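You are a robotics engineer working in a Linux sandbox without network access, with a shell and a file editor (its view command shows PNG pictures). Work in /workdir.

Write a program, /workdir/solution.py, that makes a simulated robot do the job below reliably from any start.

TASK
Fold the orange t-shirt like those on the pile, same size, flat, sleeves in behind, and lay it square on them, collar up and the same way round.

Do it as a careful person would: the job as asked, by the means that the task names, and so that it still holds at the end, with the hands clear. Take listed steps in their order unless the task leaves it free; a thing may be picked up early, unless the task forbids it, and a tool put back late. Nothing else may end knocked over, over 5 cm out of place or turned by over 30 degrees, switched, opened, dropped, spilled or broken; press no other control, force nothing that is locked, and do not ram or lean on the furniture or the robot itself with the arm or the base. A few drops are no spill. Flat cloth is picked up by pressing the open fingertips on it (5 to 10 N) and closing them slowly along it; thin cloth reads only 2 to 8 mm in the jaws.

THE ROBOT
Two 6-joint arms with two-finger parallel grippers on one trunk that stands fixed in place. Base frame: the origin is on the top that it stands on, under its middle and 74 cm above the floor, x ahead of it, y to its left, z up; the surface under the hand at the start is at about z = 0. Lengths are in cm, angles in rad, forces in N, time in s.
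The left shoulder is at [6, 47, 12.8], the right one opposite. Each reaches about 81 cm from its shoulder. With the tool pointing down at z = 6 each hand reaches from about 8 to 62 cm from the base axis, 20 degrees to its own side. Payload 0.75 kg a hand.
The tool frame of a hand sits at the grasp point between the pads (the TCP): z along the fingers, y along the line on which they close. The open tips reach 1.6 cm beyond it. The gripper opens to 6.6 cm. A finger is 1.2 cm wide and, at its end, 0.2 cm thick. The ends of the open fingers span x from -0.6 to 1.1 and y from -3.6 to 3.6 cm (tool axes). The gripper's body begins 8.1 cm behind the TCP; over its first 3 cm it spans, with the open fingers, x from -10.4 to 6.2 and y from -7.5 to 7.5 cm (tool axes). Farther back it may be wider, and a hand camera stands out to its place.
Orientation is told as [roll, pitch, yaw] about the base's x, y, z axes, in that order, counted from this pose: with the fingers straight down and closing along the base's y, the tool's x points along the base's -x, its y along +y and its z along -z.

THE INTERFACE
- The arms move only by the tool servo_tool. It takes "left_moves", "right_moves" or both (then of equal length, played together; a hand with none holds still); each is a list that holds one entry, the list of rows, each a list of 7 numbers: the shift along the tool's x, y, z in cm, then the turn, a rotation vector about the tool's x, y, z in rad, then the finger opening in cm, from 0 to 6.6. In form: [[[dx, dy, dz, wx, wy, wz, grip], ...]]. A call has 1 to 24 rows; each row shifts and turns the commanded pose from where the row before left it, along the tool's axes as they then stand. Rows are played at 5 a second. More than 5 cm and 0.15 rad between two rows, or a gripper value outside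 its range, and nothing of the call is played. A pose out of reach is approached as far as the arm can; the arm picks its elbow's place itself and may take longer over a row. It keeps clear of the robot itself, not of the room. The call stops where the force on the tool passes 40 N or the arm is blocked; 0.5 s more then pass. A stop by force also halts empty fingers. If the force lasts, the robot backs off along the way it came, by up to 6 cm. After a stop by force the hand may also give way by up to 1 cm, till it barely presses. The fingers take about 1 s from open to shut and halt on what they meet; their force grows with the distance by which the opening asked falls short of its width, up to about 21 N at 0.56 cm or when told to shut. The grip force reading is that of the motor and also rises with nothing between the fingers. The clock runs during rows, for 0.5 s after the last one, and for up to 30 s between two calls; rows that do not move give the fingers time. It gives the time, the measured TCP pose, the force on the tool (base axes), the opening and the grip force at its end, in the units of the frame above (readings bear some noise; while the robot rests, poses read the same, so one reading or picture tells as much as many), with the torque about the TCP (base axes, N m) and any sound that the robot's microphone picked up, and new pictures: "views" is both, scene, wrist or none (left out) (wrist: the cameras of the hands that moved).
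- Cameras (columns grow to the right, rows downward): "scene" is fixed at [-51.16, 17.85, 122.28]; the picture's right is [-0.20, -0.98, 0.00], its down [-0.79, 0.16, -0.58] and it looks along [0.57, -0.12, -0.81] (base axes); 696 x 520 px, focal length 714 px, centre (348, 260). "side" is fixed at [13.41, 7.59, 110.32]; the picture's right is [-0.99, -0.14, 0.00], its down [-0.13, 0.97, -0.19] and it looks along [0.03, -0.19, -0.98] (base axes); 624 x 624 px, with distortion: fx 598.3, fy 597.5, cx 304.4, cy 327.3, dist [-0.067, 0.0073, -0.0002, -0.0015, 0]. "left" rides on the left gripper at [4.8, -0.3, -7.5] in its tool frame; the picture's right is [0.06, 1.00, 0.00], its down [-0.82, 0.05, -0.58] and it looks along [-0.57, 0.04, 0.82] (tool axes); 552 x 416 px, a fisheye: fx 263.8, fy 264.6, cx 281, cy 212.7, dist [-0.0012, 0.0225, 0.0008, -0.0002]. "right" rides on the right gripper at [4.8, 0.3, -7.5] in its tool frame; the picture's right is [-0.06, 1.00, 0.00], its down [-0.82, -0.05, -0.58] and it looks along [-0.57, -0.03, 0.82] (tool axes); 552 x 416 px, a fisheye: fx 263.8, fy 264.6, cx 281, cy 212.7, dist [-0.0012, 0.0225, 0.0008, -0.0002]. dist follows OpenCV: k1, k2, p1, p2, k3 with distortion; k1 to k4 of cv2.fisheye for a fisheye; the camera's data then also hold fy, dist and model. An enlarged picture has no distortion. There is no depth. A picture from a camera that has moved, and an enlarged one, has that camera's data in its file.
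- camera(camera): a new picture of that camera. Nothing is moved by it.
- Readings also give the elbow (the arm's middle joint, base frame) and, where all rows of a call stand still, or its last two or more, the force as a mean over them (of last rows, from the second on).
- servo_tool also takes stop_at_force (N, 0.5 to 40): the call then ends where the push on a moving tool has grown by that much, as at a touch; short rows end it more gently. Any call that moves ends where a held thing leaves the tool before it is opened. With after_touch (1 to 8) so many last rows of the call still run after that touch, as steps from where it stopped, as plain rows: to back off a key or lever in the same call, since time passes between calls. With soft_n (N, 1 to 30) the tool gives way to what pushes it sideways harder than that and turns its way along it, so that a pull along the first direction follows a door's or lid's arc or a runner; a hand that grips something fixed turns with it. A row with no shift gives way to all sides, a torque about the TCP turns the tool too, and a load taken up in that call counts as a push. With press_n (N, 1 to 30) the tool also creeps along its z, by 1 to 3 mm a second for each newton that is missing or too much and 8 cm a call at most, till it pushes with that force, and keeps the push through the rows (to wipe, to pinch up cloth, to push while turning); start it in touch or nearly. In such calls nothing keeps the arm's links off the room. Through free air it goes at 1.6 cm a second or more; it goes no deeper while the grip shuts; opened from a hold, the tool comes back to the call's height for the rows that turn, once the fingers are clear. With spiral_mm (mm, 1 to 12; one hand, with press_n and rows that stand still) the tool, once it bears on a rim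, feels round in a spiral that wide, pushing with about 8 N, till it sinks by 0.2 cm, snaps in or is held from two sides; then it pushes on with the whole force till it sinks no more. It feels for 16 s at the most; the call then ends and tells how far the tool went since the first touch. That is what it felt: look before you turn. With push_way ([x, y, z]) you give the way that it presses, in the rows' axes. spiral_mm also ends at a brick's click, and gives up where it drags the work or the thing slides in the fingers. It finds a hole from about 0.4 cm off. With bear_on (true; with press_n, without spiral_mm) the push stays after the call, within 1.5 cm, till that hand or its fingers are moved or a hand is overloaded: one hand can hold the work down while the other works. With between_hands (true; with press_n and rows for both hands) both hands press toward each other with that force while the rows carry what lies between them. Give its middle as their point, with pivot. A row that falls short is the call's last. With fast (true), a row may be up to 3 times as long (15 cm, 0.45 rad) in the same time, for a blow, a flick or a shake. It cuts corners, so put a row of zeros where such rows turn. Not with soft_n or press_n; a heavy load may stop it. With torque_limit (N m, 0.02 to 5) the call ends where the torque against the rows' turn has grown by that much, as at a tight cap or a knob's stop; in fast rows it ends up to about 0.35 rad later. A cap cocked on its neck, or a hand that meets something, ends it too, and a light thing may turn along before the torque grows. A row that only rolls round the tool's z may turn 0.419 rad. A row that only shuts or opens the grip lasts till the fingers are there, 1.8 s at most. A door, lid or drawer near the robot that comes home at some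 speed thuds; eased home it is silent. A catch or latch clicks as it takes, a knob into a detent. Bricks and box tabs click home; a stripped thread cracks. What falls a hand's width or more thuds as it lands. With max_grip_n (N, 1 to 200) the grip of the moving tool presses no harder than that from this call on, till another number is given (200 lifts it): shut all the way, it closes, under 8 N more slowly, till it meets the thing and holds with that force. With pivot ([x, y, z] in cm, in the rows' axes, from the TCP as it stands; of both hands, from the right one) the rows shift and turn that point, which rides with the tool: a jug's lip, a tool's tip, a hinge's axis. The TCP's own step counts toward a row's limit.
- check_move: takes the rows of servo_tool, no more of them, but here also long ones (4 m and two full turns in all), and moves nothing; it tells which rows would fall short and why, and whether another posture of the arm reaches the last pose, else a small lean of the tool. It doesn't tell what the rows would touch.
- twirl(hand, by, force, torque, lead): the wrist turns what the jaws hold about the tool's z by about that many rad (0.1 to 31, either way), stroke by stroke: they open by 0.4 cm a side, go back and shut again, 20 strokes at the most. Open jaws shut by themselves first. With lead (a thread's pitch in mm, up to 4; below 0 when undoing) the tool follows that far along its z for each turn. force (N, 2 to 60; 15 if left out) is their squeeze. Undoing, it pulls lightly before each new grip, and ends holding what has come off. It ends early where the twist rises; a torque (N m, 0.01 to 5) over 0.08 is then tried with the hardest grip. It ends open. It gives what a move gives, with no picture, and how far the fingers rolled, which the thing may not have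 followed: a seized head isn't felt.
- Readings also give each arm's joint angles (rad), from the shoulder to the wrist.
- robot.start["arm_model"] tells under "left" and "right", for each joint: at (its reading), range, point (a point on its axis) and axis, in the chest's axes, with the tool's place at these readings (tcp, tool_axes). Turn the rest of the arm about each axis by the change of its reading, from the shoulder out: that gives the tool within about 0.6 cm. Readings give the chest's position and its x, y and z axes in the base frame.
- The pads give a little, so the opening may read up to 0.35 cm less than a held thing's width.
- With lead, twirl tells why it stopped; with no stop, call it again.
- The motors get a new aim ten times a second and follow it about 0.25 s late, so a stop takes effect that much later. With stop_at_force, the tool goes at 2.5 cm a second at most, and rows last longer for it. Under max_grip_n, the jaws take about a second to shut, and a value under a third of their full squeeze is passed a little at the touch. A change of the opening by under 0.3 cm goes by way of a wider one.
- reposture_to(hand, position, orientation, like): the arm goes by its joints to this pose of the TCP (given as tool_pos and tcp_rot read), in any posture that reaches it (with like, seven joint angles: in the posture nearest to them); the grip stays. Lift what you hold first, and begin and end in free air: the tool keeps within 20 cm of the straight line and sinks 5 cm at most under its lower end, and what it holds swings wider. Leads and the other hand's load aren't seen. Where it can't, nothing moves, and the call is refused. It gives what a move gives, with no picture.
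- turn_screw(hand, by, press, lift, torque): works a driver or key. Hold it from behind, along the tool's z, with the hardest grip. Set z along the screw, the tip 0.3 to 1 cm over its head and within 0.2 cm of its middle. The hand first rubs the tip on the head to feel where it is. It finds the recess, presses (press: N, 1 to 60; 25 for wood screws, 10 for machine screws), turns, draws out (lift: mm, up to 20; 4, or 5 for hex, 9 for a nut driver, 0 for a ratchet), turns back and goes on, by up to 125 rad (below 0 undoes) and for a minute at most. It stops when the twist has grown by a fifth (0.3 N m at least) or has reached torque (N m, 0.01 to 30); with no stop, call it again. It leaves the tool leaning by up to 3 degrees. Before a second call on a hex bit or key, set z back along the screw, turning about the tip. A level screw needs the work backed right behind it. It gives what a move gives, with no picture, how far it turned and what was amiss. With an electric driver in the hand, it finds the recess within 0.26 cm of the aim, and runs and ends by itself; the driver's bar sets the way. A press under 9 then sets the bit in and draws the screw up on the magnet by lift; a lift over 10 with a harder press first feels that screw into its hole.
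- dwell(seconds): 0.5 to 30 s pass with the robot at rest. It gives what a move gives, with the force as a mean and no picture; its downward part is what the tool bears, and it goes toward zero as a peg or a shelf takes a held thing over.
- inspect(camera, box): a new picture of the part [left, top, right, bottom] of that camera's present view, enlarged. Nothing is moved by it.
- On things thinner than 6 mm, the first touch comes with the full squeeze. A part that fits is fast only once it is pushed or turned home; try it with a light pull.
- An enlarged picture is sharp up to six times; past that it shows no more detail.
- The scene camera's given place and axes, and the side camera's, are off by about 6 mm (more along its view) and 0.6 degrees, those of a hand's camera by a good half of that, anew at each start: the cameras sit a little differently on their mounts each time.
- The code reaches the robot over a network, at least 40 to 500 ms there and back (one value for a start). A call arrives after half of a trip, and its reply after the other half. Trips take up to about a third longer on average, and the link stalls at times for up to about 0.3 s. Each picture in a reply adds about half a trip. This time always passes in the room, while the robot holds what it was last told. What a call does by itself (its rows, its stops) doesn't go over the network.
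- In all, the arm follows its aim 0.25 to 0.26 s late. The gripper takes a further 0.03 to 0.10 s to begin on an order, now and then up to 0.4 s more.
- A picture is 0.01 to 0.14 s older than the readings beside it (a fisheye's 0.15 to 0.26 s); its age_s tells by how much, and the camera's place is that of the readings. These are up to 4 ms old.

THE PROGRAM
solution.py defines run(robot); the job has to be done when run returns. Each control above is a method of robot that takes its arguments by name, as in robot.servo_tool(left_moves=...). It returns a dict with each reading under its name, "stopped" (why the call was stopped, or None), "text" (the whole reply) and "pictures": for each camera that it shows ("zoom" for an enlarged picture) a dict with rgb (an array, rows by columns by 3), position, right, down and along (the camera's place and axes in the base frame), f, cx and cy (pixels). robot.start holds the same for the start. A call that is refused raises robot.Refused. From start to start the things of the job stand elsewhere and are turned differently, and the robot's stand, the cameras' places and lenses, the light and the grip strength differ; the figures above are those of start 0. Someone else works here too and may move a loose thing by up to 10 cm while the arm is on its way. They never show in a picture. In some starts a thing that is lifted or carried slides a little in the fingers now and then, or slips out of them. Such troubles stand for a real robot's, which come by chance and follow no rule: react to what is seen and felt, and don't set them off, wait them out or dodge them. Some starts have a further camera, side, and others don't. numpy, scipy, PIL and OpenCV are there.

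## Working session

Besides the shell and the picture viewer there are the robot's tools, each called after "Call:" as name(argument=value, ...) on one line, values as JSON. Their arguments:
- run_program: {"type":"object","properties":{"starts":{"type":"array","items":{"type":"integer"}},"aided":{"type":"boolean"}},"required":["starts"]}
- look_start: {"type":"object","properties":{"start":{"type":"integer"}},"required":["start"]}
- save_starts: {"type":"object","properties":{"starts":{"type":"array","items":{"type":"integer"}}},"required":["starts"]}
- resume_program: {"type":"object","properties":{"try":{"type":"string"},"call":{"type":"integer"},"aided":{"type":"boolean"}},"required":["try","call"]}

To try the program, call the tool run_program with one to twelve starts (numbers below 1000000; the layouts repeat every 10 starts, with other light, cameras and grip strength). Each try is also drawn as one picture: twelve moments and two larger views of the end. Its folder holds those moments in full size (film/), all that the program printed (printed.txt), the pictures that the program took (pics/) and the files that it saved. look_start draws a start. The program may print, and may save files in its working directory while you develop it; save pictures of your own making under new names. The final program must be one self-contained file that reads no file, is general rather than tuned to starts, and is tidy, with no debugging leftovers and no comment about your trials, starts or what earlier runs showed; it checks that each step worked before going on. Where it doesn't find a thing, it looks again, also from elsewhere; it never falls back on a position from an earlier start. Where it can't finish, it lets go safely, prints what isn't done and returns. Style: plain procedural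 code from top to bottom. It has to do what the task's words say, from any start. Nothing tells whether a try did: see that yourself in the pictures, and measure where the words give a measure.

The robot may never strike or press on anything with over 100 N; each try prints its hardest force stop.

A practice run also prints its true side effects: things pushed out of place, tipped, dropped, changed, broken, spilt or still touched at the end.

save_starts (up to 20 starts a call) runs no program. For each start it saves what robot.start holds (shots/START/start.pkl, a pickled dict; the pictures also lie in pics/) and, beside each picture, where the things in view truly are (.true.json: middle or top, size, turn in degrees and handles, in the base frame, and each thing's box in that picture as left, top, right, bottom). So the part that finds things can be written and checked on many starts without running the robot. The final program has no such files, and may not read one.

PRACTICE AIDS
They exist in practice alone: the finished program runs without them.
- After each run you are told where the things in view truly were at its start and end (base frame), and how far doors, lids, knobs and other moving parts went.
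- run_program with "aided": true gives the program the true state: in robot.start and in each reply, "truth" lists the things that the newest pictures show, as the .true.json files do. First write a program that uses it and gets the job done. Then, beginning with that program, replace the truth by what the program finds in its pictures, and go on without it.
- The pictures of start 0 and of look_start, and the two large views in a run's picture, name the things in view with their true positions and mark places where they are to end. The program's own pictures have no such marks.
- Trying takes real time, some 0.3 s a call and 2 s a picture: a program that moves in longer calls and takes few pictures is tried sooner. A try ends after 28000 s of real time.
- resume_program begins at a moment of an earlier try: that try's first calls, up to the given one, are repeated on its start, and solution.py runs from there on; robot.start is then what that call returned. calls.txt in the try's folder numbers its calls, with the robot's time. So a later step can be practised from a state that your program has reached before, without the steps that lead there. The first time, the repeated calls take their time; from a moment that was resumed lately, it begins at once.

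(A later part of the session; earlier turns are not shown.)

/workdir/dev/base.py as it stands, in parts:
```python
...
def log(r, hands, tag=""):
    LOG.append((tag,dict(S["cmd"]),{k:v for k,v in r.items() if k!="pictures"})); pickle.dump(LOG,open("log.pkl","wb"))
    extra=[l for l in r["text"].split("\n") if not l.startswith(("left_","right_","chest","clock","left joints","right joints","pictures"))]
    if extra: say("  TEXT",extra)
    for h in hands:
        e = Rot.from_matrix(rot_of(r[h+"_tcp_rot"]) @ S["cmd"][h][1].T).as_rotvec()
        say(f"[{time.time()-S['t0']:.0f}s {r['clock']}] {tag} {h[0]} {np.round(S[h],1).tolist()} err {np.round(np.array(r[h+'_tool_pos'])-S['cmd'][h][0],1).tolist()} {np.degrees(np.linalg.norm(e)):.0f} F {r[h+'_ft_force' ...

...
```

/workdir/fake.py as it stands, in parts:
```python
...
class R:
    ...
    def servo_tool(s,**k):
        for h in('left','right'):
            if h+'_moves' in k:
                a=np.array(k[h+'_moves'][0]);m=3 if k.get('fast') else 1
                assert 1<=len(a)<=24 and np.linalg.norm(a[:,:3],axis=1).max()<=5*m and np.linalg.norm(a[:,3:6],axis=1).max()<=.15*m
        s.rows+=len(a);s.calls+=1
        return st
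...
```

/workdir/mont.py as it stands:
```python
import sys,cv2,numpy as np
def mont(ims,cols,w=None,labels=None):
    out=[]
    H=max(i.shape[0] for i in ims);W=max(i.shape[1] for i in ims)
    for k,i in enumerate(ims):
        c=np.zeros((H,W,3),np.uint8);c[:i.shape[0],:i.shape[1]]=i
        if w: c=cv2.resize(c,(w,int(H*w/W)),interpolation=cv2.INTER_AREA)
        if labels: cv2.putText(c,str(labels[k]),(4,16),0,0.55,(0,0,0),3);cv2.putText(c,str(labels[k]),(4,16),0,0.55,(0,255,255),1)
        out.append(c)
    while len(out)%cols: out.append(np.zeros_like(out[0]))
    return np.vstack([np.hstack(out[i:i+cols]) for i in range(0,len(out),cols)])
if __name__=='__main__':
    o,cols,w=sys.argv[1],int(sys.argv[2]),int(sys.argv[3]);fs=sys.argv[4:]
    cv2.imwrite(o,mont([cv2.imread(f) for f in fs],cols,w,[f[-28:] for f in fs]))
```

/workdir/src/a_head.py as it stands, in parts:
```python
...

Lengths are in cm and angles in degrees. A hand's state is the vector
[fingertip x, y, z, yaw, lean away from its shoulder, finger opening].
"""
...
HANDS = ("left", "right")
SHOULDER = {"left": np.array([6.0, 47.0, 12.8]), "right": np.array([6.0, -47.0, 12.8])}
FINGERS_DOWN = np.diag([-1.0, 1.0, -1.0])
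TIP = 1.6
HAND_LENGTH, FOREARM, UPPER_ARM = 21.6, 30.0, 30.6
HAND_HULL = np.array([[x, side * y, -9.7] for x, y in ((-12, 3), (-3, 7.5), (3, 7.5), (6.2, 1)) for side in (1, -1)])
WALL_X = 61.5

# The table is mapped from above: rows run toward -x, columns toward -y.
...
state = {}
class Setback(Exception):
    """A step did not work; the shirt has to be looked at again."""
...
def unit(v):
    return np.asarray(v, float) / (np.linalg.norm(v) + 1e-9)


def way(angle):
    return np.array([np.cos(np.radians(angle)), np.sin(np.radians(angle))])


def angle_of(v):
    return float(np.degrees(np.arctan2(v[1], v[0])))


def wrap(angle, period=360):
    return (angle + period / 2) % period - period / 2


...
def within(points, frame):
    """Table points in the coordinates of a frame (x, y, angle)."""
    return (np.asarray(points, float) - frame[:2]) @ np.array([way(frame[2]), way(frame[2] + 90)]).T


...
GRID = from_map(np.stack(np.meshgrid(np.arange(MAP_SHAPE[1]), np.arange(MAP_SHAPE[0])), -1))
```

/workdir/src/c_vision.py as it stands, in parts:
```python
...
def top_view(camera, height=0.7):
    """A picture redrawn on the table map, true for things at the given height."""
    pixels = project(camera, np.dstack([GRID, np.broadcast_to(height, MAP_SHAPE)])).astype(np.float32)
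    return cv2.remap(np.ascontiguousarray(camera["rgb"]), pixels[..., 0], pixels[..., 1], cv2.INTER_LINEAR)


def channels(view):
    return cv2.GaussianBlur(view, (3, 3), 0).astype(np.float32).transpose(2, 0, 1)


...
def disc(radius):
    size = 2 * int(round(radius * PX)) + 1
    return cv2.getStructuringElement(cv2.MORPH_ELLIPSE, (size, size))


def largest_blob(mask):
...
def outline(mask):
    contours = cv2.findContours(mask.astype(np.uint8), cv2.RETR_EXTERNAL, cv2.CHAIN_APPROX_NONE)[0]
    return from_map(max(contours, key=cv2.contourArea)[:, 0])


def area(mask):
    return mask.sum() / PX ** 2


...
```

View /workdir/v/a.png

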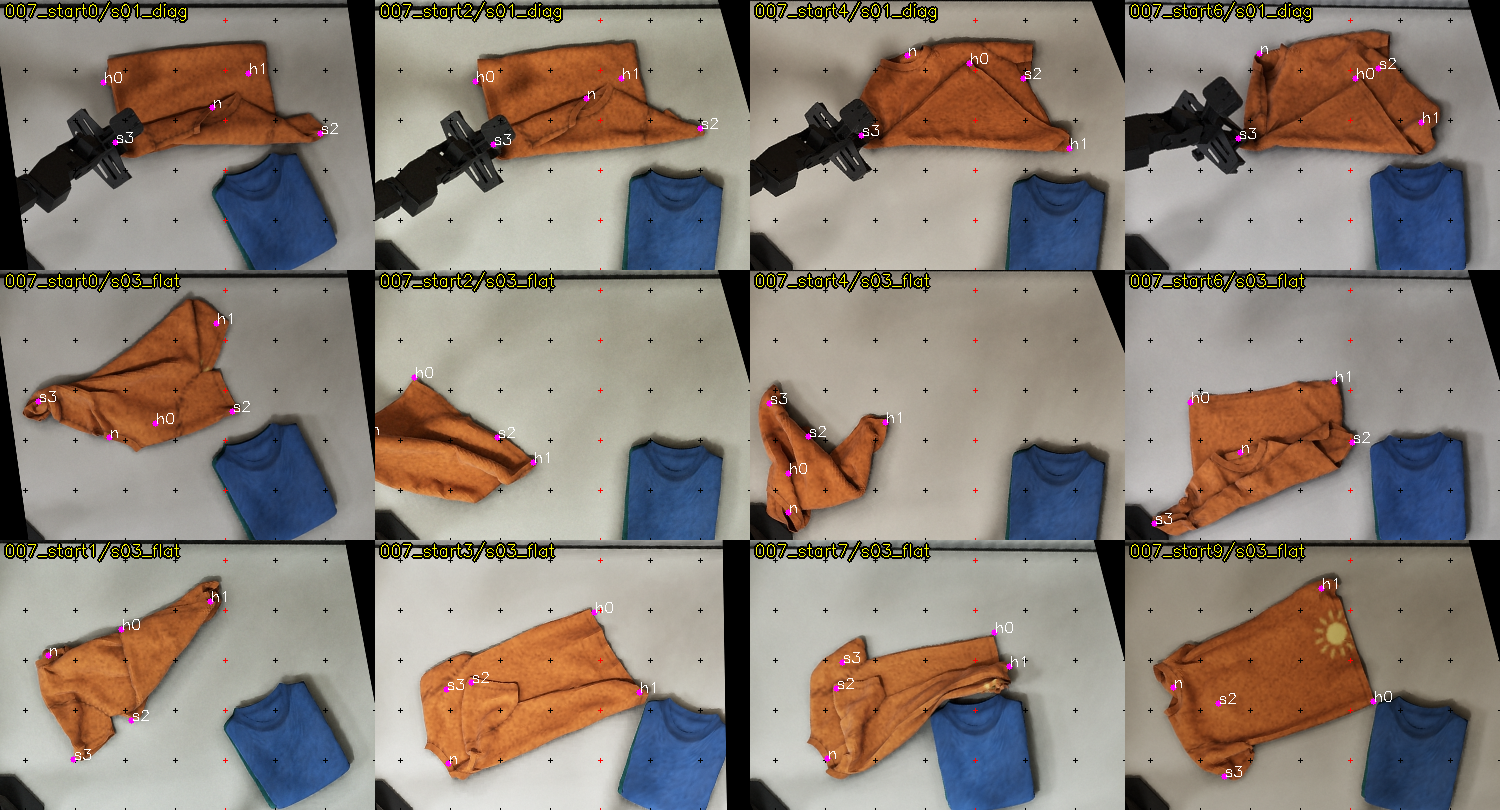

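View /workdir/start0/pics/000_scene.png

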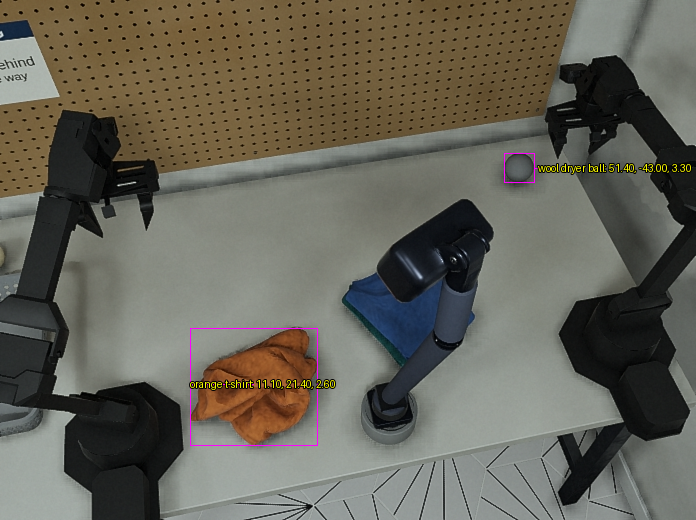

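```bash
cd /workdir && cat > t.py <<'E'
import pickle,cv2,numpy as np
from mont import mont
ims=[]
for n in (0,3,6):
    d=pickle.load(open(f'runs/007_start{n}/cal1.pkl','rb'));ims+= [d['left']['rgb'][...,::-1]]
for n in (1,5,9):
    d=pickle.load(open(f'shots/{n}/start.pkl','rb'));ims+=[d['pictures']['left' if n<9 else 'right']['rgb'][...,::-1]]
cv2.imwrite('v/a.png',mont(ims,3))
m=d['arm_model']['left']
print(m)
E
python t.py; cat runs/007_start6/log.txt | cut -c1-170 | head -40
```

```text
{'at': [0.44907, -0.38362, 0.0, 1.69489, -0.00035, 1.849, 0.44698], 'range': [[-3.05433, 3.05433], [-1.81514, 1.22173], [0.0, 0.0], [0.03491, 3.10669], [-3.05433, 3.05433], [-1.8326, 2.19911], [-3.05433, 3.05433]], 'point': [[6.0, 47.0, -4.8], [6.0, 47.0, 0.0], [6.0, 47.0, 0.0], [0.86, 49.48, 30.05], [18.27, 41.08, 35.18], [26.98, 36.89, 37.75], [26.81, 36.98, 27.28]], 'axis': [[0.0, 0.0, -1.0], [0.4342, 0.9008, 0.0], [0.0, 0.0, 0.0], [0.4342, 0.9008, 0.0], [-0.8707, 0.4197, -0.2566], [0.4341, 0.9009, 0.0004], [0.0166, -0.0085, 0.9998]], 'slides': [False, False, False, False, False, False, False], 'tcp': [26.66, 37.06, 17.78], 'tool_axes': [[-0.9999, 0.0012, 0.0158], [0.0013, 1.0, 0.0084], [-0.0158, 0.0085, -0.9998]]}
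wall 22:02:51
[3s 3.2] cal l [48.0, 12.0, 2.0, -39.8, 25.0, 4.0] err [0.3, 0.1, -0.3] 1 F [0.0, 0.3, 2.8] gap 4.0
[3s 3.2] cal r [48.0, -12.0, 2.0, 39.8, 25.0, 4.0] err [0.4, -0.1, -0.3] 1 F [2.1, 1.7, 2.3] gap 4.0
[15s 10.1] cal l [32.0, 28.0, 2.0, -36.2, 25.0, 4.0] err [0.2, -0.2, -0.1] 0 F [-0.4, -1.7, 3.0] gap 4.0
[15s 10.1] cal r [20.0, -22.0, 7.0, 60.8, 25.0, 4.0] err [0.4, -0.1, -0.4] 1 F [2.0, 0.2, 3.4] gap 4.0
tip [19.51174446 13.31550169] [-0.79412777  0.60775084]
[26s 16.1]  l [32.0, 28.0, 14.0, -36.2, 25.0, 4.0] err [-0.1, 0.1, -1.0] 1 F [-1.2, -0.7, -4.1] gap 4.0
[26s 16.1]  r [35.0, -30.0, 15.0, 60.8, 25.0, 4.0] err [-0.3, -0.2, -0.9] 1 F [-3.9, -1.9, -3.3] gap 4.0
[34s 18.9] down l [19.5, 13.3, -0.2, -37.4, 0.0, 5.0] err [0.3, -0.2, 0.4] 1 F [-1.3, 3.0, 14.3] gap 4.92
[87s 22.4] pinch l [19.5, 13.3, -0.2, -37.4, 0.0, 0.0] err [0.0, -0.6, 0.4] 2 F [-1.0, -1.2, 13.8] gap 0.36
[223s 32.9]  l [46.0, 32.0, 3.0, -30.0, 30.0, 0.0] err [-0.2, -0.4, -1.1] 1 F [4.8, -3.4, -2.4] gap 0.34
[228s] snap laid [[48.0, 5.2, 4.2], [36.0, 1.7, 0.1], [40.8, 3.9, 0.1], [45.9, 33.4, 0.1]] [51.4, 16.0, 1.7] 0.34 4.8
diag 35.5461870197508 [35.36317815 -1.9173913 ]
[252s 36.5] down r [35.4, -1.9, -0.2, 82.4, 0.0, 4.0] err [0.6, 0.1, 0.4] 1 F [3.3, 5.2, 13.6] gap 4.04
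[320s 44.6] pinch r [35.4, -1.9, -0.2, 82.4, 0.0, 0.0] err [0.2, 0.4, 0.4] 1 F [-3.8, -3.4, 9.1] gap 0.65
[356s 47.7] spread l [50.0, 20.5, 36.0, -60.0, 30.0, 0.0] err [-0.2, -0.1, -1.1] 1 F [-8.0, 2.2, -6.5] gap 0.34
[356s 47.7] spread r [50.0, -20.5, 36.0, 60.0, 0.0, 0.0] err [-0.1, 1.4, -2.0] 3 F [-0.5, 2.7, -4.4] gap 0.55
[396s 51.4]  l [36.0, 20.5, 2.0, -60.0, 30.0, 0.0] err [0.2, -0.4, -0.4] 1 F [5.4, -5.3, -1.3] gap 0.34
[396s 51.4]  r [38.0, -20.5, 2.0, 60.0, 30.0, 0.0] err [0.1, 0.2, -0.8] 1 F [6.3, 5.7, -3.1] gap 0.55
[441s 55.1]  r [32.0, -36.0, 18.0, 60.0, 30.0, 4.0] err [-0.3, 0.1, -1.1] 1 F [-1.2, 1.2, -3.9] gap 3.96
[447s] snap diag [[48.3, -1.1, 0.9], [39.5, -14.3, 0.2], [50.3, -5.6, 0.1], [36.4, 22.3, 1.3]] [53.4, 18.1, 1.0] 0.51 3.6
[500s 59.9] down r [56.0, -6.0, -0.2, 20.0, 0.0, 4.0] err [0.5, -0.6, 0.6] 1 F [-14.2, -10.7, 11.8] gap 3.99
[555s 63.7] pinch r [56.0, -6.0, -0.2, 20.0, 0.0, 0.0] err [0.8, -0.3, 0.5] 1 F [-2.9, -3.3, 8.3] gap 0.33
[626s 67.6] spread l [40.0, 20.0, 42.0, -80.0, 0.0, 0.0] err [0.1, -0.6, -1.4] 2 F [5.5, -5.9, 2.9] gap 0.34
[626s 67.6] spread r [40.0, -20.0, 42.0, 80.0, 0.0, 0.0] err [0.1, 0.9, -1.3] 1 F [6.8, 8.6, 6.6] gap 0.32
[657s 68.7] stretch l [40.0, 22.0, 42.0, -80.0, 0.0, 0.0] err [-0.4, -1.8, -1.5] 3 F [1.7, -9.6, -1.3] gap 0.34
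[657s 68.7] stretch r [40.0, -22.0, 42.0, 80.0, 0.0, 0.0] err [-0.3, 1.8, -1.3] 2 F [7.0, 13.6, 9.2] gap 0.32
[671s 69.8] stretch l [40.0, 23.5, 42.0, -80.0, 0.0, 0.0] err [-0.6, -2.3, -1.5] 3 F [2.7, -13.3, 0.2] gap 0.34
[671s 69.8] stretch r [40.0, -23.5, 42.0, 80.0, 0.0, 0.0] err [-0.8, 2.7, -1.4] 3 F [7.1, 17.2, 9.0] gap 0.32
[682s 70.9] stretch l [40.0, 25.0, 42.0, -80.0, 0.0, 0.0] err [-1.0, -3.2, -1.7] 4 F [0.7, -15.4, -2.4] gap 0.34
[682s 70.9] stretch r [40.0, -25.0, 42.0, 80.0, 0.0, 0.0] err [-1.1, 3.4, -1.8] 5 F [5.2, 18.6, 3.1] gap 0.32
regrasp [55.95213881 -6.02241068]
[687s] snap spread [[37.1, 12.8, 16.5], [37.8, -13.7, 16.0], [36.8, -22.2, 36.2], [40.0, 23.4, 40.1]] [38.8, 3.7, 30.8] 0.15 42.4
[733s 77.1]  l [16.7, 29.6, 3.0, -50.0, 0.0, 0.0] err [0.9, -1.0, 0.1] 2 F [5.3, -8.7, 3.0] gap 0.34
[733s 77.1]  r [35.6, -12.3, 6.0, 90.0, 0.0, 0.0] err [-1.2, 1.6, -1.1] 2 F [2.6, 15.6, -1.8] gap 0.3
[760s 79.5] release l [16.7, 29.6, 11.0, -50.0, 0.0, 3.0] err [-0.1, 0.5, -1.0] 1 F [2.3, 0.9, -3.4] gap 3.04
[760s 79.5] release r [35.6, -12.3, 14.0, 90.0, 0.0, 3.0] err [0.3, -0.4, -1.9] 2 F [0.4, -0.7, -4.4] gap 3.0
[763s 82.8] park l [28.0, 47.0, 25.0, 0.0, 0.0, 3.0] err [-0.1, 0.1, -0.8] 1 F [-4.2, -1.2, -3.7] gap 3.04
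[763s 82.8] park r [28.0, -42.0, 25.0, 0.0, 0.0, 3.0] err [0.1, -0.0, -0.6] 1 F [3.4, 1.2, 1.0] gap 3.0
[765s] snap flat [[37.6, 32.0, 0.2], [41.8, 3.1, 1.1], [29.6, -0.4, 1.1], [13.4, 39.1, 0.1]] [27.5, 22.0, 1.4] 0.5 3.9
```

View /workdir/v/a.png

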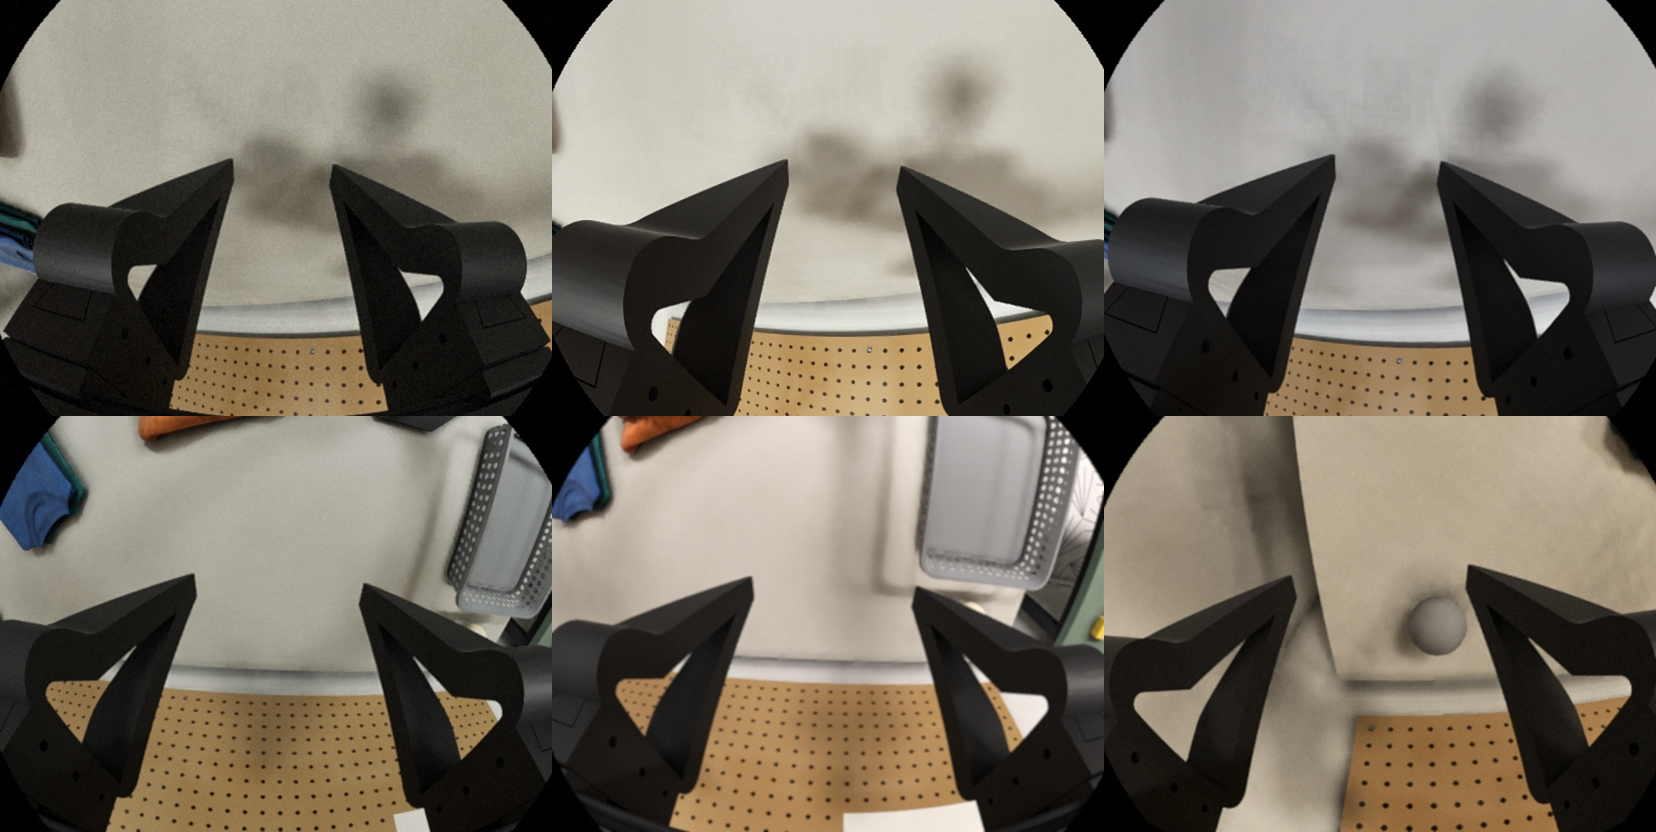

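```bash
cd /workdir && cat > src/b_motion.py <<'E'
# ---------------------------------------------------------------- arms

def bearing(hand, point):
    return angle_of(np.asarray(point[:2]) - SHOULDER[hand][:2])


def tool_axes(yaw, tilts):
    tilts = np.radians(np.atleast_2d(tilts))
    tilted = Rotation.from_rotvec(np.c_[tilts[:, 1], -tilts[:, 0], np.zeros(len(tilts))])
    return tilted.as_matrix() @ (Rotation.from_euler("z", yaw, degrees=True).as_matrix() @ FINGERS_DOWN)


def workable_tilt(hand, aim, direction):
    """An aim's tilt, increased in a direction until the arm reaches it and the hand clears the wall."""
    tilts = aim[4:6] + np.arange(0, 110, 0.5)[:, None] * direction
    axes = tool_axes(aim[3], tilts)
    wrist = aim[:3] - HAND_LENGTH * axes[:, :, 2] - SHOULDER[hand]
    span, out = np.linalg.norm(wrist, axis=1), np.linalg.norm(wrist[:, :2], axis=1)
    slope = np.arctan2(out, wrist[:, 2]) + np.arccos(
        np.clip((span ** 2 + FOREARM ** 2 - UPPER_ARM ** 2) / (2 * FOREARM * span), -1, 1))
    forearm = np.c_[wrist[:, :2] * (np.sin(slope) / out)[:, None], np.cos(slope)]
    bend = np.arccos(np.clip((forearm * axes[:, :, 2]).sum(1), -1, 1))
    excess = np.max([span - MAX_SPAN, 10 * (bend - MAX_WRIST_BEND),
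                     aim[0] + (axes[:, 0] @ HAND_HULL.T).max(1) - WALL_X], axis=0)
    return tilts[np.argmin(np.maximum(excess, 0))]


def pose(hand, aim):
    axes = tool_axes(aim[3], workable_tilt(hand, aim, way(bearing(hand, aim))))[0]
    return aim[:3] - TIP * axes[:, 2], axes


def measured_pose(hand):
    reply = state["reply"]
    return np.array(reply[hand + "_tool_pos"]), Rotation.from_euler("xyz", reply[hand + "_tcp_rot"]).as_matrix() @ FINGERS_DOWN


def fingertip(hand):
    position, axes = measured_pose(hand)
    return position + TIP * axes[:, 2]


def take_over(robot):
    state.update(robot=robot, reply=robot.start, commanded={})
    for hand in HANDS:
        position, axes = measured_pose(hand)
        state["commanded"][hand] = position + [0, 0, 0.5], axes
        tilt = unit(axes[:2, 2]) * np.degrees(np.arccos(np.clip(-axes[2, 2], -1, 1)))
        turned = FINGERS_DOWN @ tool_axes(0, tilt)[0].T @ axes
        yaw = bearing(hand, position) + wrap(angle_of(turned[:2, 1]) - 90 - bearing(hand, position))
        state[hand] = np.array([*fingertip(hand), yaw, *tilt, min(robot.start[hand + "_finger_gap"], OPEN)])


def at(point=(None, None), z=None, yaw=None, tilt=(None, None), grip=None):
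    """An aim; what is left out stays as it is."""
    return np.array([*point[:2], z, yaw, *tilt, grip], float)


def rows_between(poses, aims):
    return np.array([[*(a.T @ (q - p)), *Rotation.from_matrix(a.T @ b).as_rotvec(), np.clip(aim[6], 0, OPEN)]
                     for (p, a), (q, b), aim in zip(poses, poses[1:], aims)])


def plan(stations, step):
    """Rows that lead the hands through the stations: for each row its station, and each hand's aim, pose and row."""
    here = {hand: (state[hand], state["commanded"][hand]) for hand in stations[0]}
    planned = []
    for station in stations:
        goals = [station]
        while goals:
            ahead = {hand: (aim, pose(hand, aim)) for hand, aim in goals.pop().items()}
            rows = {hand: rows_between([here[hand][1], ahead[hand][1]], [ahead[hand][0]])[0] for hand in here}
            parts = max(max(np.linalg.norm(row[:3]) / step, np.linalg.norm(row[3:6]) / MAX_TURN) for row in rows.values())
            parts = int(np.ceil(parts))
            if parts > 1 and max(np.abs(ahead[hand][0] - here[hand][0]).max() for hand in here) > 0.8:
                goals += [{hand: here[hand][0] + (ahead[hand][0] - here[hand][0]) * k / parts for hand in here}
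                          for k in range(parts, 0, -1)]
                continue
            parts = max(parts, 1)
            planned += [(station, ahead, {hand: [*(row[:6] / parts), row[6]] for hand, row in rows.items()})] * parts
            here = ahead
    return planned


def move(paths, step=4.8, views=None):
    """Lead each hand of paths through its list of aims, both in step."""
    stations, aims = [], {hand: state[hand] for hand in paths}
    for i in range(max(len(path) for path in paths.values())):
        asked = {hand: path[min(i, len(path) - 1)] for hand, path in paths.items()}
        aims = {hand: np.where(np.isnan(asked[hand]), aims[hand], asked[hand]) for hand in paths}
        stations.append(aims)
    planned, stops = plan(stations, step), 0
    while planned:
        call = {hand + "_moves": [[[float(v) for v in rows[hand]] for _, _, rows in planned[:24]]] for hand in paths}
        if views and len(planned) <= 24:
            call["views"] = views
        reply = state["reply"] = state["robot"].servo_tool(**call)
        stopped_in = re.search(r"row (\d+)", reply["stopped"] or "")
        done = int(np.clip(int(stopped_in.group(1)) if stopped_in else 24, 1, len(planned)))
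        station, reached, _ = planned[done - 1]
        planned = planned[done:]
        for hand in paths:
            state[hand], state["commanded"][hand] = reached[hand][0].copy(), reached[hand][1]
        log(reply, paths)  #dbg
        if reply["stopped"]:
            stops += 1
            for hand in paths:
                state[hand][:3], state["commanded"][hand] = fingertip(hand), measured_pose(hand)
            if stops > 2 or "left the tool" not in reply["stopped"]:
                raise Setback(reply["stopped"])
            planned = plan(stations[[s is station for s in stations].index(True):], step)


E
python - <<'E'
s=open('/workdir/src/a_head.py').read()
s=s.replace('''A hand's state is the vector
[fingertip x, y, z, yaw, lean away from its shoulder, finger opening].''','''A hand's aim is the vector
[fingertip x, y, z, yaw, tilt of the fingers toward x, toward y, finger opening].''')
s=s.replace('TIP = 1.6\n','TIP, OPEN = 1.6, 6.6\n').replace('WALL_X = 61.5\n','MAX_SPAN, MAX_WRIST_BEND, MAX_TURN = 58.0, 2.1, 0.145\nWALL_X = 61.5\nPILE_TOP = 4.2\n')
open('/workdir/src/a_head.py','w').write(s)
E
cat > src/e_pile.py <<'E'
# ---------------------------------------------------------------- the pile

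def pile_in(view):
    """The top shirt of the pile in a view of its height: its frame (x toward the collar), length and width."""
    colours = channels(view).transpose(1, 2, 0) + 4
    tint = np.log(colours) - np.log(colours).mean(-1, keepdims=True)
    tint -= np.median(tint[colours.min(-1) > 90], axis=0)
    strength = np.linalg.norm(tint, axis=-1)
    dyed = (strength > 0.3) & (tint[..., 0] < 0.1) & (colours.max(-1) > 40)
    blob = largest_blob(cv2.morphologyEx(dyed.astype(np.uint8), cv2.MORPH_OPEN, disc(0.6)))
    if area(blob) < 150:
        return None
    own = np.median(tint[blob], axis=0)
    alike = (tint @ unit(own) > 0.93 * strength) & (strength > 0.55 * np.linalg.norm(own))
    top = largest_blob(cv2.morphologyEx((alike & blob).astype(np.uint8), cv2.MORPH_OPEN, disc(0.6)))
    frame, length, width = box_around(top)
    along = within(GRID[top], frame)[:, 0]
    if (along > length / 2 - 2).sum() > (along < 2 - length / 2).sum():
        frame[2] = wrap(frame[2] + 180)
    return {"frame": frame, "length": length, "width": width, "mask": top}


def box_around(mask):
    """The frame (x along the longer side), length and width of the smallest rectangle around a mask."""
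    middle, (a, b), angle = cv2.minAreaRect(outline(mask).astype(np.float32))
    return np.array([*middle, wrap(angle if a > b else angle + 90, 180)]), max(a, b), min(a, b)


E
cat > t.py <<'E'
import pickle,json,glob
for f in 'a_head b_motion c_vision d_model e_pile'.split(): exec(open(f'src/{f}.py').read())
for n in range(40):
    st=pickle.load(open(f'shots/{n}/start.pkl','rb'))
    T=json.load(open(glob.glob(f'shots/{n}/pics/*side.true.json')[0]))
    T=T if isinstance(T,list) else T.get('things',T)
    t=[x for x in T if x['name'].startswith('blue')][0]
    if n==0: print(t)
    p=pile_in(top_view(st['pictures']['side'],3.7))
    c=t.get('middle') or t.get('center') or t.get('top')
    print(n,np.round(p['frame'],1),round(p['length'],1),round(p['width'],1),c,t.get('turn'),t.get('yaw_deg'))
E
python t.py
```

```text
Traceback (most recent call last):
  File "/workdir/t.py", line 7, in <module>
    t=[x for x in T if x['name'].startswith('blue')][0]
      ~~~~~~~~~~~~~~~~~~~~~~~~~~~~~~~~~~~~~~~~~~~~~~^^^
IndexError: list index out of range
```

```bash
cd /workdir && cat shots/0/pics/*side.true.json | tr -d ' \n' | cut -c1-1500
```

```text
{"time_s":0.0,"things":[{"name":"oranget-shirt","centre":[11.1,21.4,2.6],"corners":[[0.0,24.9,0.5],[4.9,13.5,3.1],[21.0,12.3,0.7],[14.5,32.4,0.8]],"top_z":7.3,"own_corners":[[12.9,20.7,0.1],[9.5,26.5,0.1],[7.3,30.1,0.5],[17.8,14.1,0.1]],"lies_open":0.24,"neck":[11.1,32.9,0.1],"box":[261,453,372,601]},{"name":"wooldryerball","centre":[51.4,-43.0,3.3],"size":[6.4,6.4,6.6],"yaw":-94.0,"tilt":0,"foot_top_z":[0.0,6.6],"box":[132,131,166,166]}]}
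```

```bash
cd /workdir && grep -l blue shots/*/pics/*.true.json | wc -l; cat $(grep -l blue shots/*/pics/*.true.json | head -1) | tr -d ' \n' | cut -c1-1500; cat > t.py <<'E'
import pickle,json,glob
for f in 'a_head b_motion c_vision d_model e_pile'.split(): exec(open(f'src/{f}.py').read())
print()
for n in sorted(range(40),key=lambda n:n%10):
    st=pickle.load(open(f'shots/{n}/start.pkl','rb'))
    T=[x for f in glob.glob(f'shots/{n}/pics/*.true.json') for x in json.load(open(f))['things'] if 'blue' in x['name']]
    t=T[0] if T else {}
    p=pile_in(top_view(st['pictures']['side'],3.7))
    print(n,np.round(p['frame'],1),round(p['length'],1),round(p['width'],1),t.get('centre'),t.get('yaw'))
E
python t.py
```

```text
112
{"time_s":0.0,"things":[{"name":"oranget-shirt","centre":[11.1,21.4,2.6],"corners":[[0.0,24.9,0.5],[4.9,13.5,3.1],[21.0,12.3,0.7],[14.5,32.4,0.8]],"top_z":7.3,"own_corners":[[12.9,20.7,0.1],[9.5,26.5,0.1],[7.3,30.1,0.5],[17.8,14.1,0.1]],"lies_open":0.24,"neck":[11.1,32.9,0.1],"box":[95,-97,340,41]},{"name":"wooldryerball","centre":[51.4,-43.0,3.3],"size":[6.4,6.4,6.6],"yaw":-94.0,"tilt":0,"foot_top_z":[0.0,6.6],"box":[-25,191,-1,217]},{"name":"foldedbluet-shirt","centre":[22.7,-12.1,3.1],"size":[18.9,22.9,2.1],"yaw":-59.0,"tilt":0,"foot_top_z":[2.1,4.2],"box":[-25,-52,120,150]},{"name":"foldedtealt-shirt","centre":[23.3,-11.6,1.0],"size":[18.9,22.9,2.1],"yaw":-62.0,"tilt":0,"foot_top_z":[-0.2,2.2],"box":[-25,-59,134,148]}]}

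0 [20.8 -9.6 26.6] 21.7 18.2 None None
10 [21.5 -9.1 26.6] 21.6 17.9 None None
20 [21.1 -9.3 26.6] 21.7 17.9 None None
30 [20.8 -9.1 26.6] 21.5 18.1 None None
1 [ 22.6 -12.3  29.7] 21.8 18.1 [22.7, -12.1, 3.1] -59.0
11 [  18.6   -8.6 -129.4] 23.5 11.5 [22.7, -12.1, 3.1] -59.0
21 [ 23.  -12.8  32. ] 21.9 18.0 [22.7, -12.1, 3.1] -59.0
31 [ 22.8 -11.9  30.8] 21.8 18.2 [22.7, -12.1, 3.1] -59.0
2 [ 18.  -14.   -5.4] 21.8 18.0 [18.6, -14.0, 3.1] -95.0
12 [ 19.  -13.3  -4.8] 21.9 18.0 [18.6, -14.0, 3.1] -95.0
22 [ 18.4 -14.6  -5.4] 21.9 17.9 [18.6, -14.0, 3.1] -95.0
32 [ 18.  -13.7  -5.2] 21.8 18.0 [18.6, -14.0, 3.1] -95.0
3 [ 19.2 -14.9 -19.1] 21.6 17.9 [20.0, -15.9, 3.1] -109.0
13 [ 19.3 -15.9 -18.8] 21.6 17.8 [20.0, -15.9, 3.1] -109.0
23 [ 19.8 -16.3 -18.4] 21.9 18.0 [20.0, -15.9, 3.1] -109.0
33 [ 20.2 -16.9 -19.7] 22.0 17.9 [20.0, -15.9, 3.1] -109.0
4 [ 16.8 -15.9  -5.7] 21.8 18.0 [16.3, -16.0, 3.1] -95.0
14 [ 15.8 -16.2  -5.7] 21.7 17.9 [16.3, -16.0, 3.1] -95.0
24 [ 17.9 -16.4  -3.2] 21.9 17.9 [16.3, -16.0, 3.1] -95.0
34 [ 15.9 -16.   -4.2] 21.7 17.9 [16.3, -16.0, 3.1] -95.0
5 [18.3 -3.6  4.6] 21.8 17.9 None None
15 [18.3 -3.4  3.7] 21.9 18.0 None None
25 [18.7 -2.4  3.7] 21.9 17.9 None None
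35 [18.5 -3.7  4.9] 21.7 17.9 None None
6 [ 19.2 -13.9   3.5] 21.7 17.8 [19.9, -13.7, 3.1] -85.0
16 [ 19.  -13.9   5.7] 20.5 17.9 [19.9, -13.7, 3.1] -85.0
26 [ 19.6 -14.3   4.4] 21.8 18.1 [19.9, -13.7, 3.1] -85.0
36 [ 19.7 -13.    4.8] 21.6 18.0 [19.9, -13.7, 3.1] -85.0
7 [21.1 -2.2 11. ] 21.7 17.9 None None
17 [21.5 -3.5 12. ] 21.7 17.9 None None
27 [21.3 -2.4 11. ] 21.8 17.9 None None
37 [22.2 -3.  12.5] 21.7 18.1 None None
8 [ 17.1 -16.6 -18.4] 21.8 18.0 [17.0, -17.8, 3.1] -109.0
18 [ 16.5 -17.2 -18.4] 21.9 18.2 [17.0, -17.8, 3.1] -109.0
28 [ 16.4 -16.8 -18.4] 21.7 17.9 [17.0, -17.8, 3.1] -109.0
38 [ 17.5 -18.5 -18.4] 21.8 17.8 [17.0, -17.8, 3.1] -109.0
9 [ 20.1 -12.8 -11. ] 21.7 17.8 [20.3, -12.7, 3.1] -100.0
19 [ 20.3 -11.9 -10.8] 21.7 17.9 [20.3, -12.7, 3.1] -100.0
29 [ 19.9 -12.1 -10.8] 21.7 17.9 [20.3, -12.7, 3.1] -100.0
39 [ 19.3 -12.   -9.8] 21.9 18.1 [20.3, -12.7, 3.1] -100.0
```

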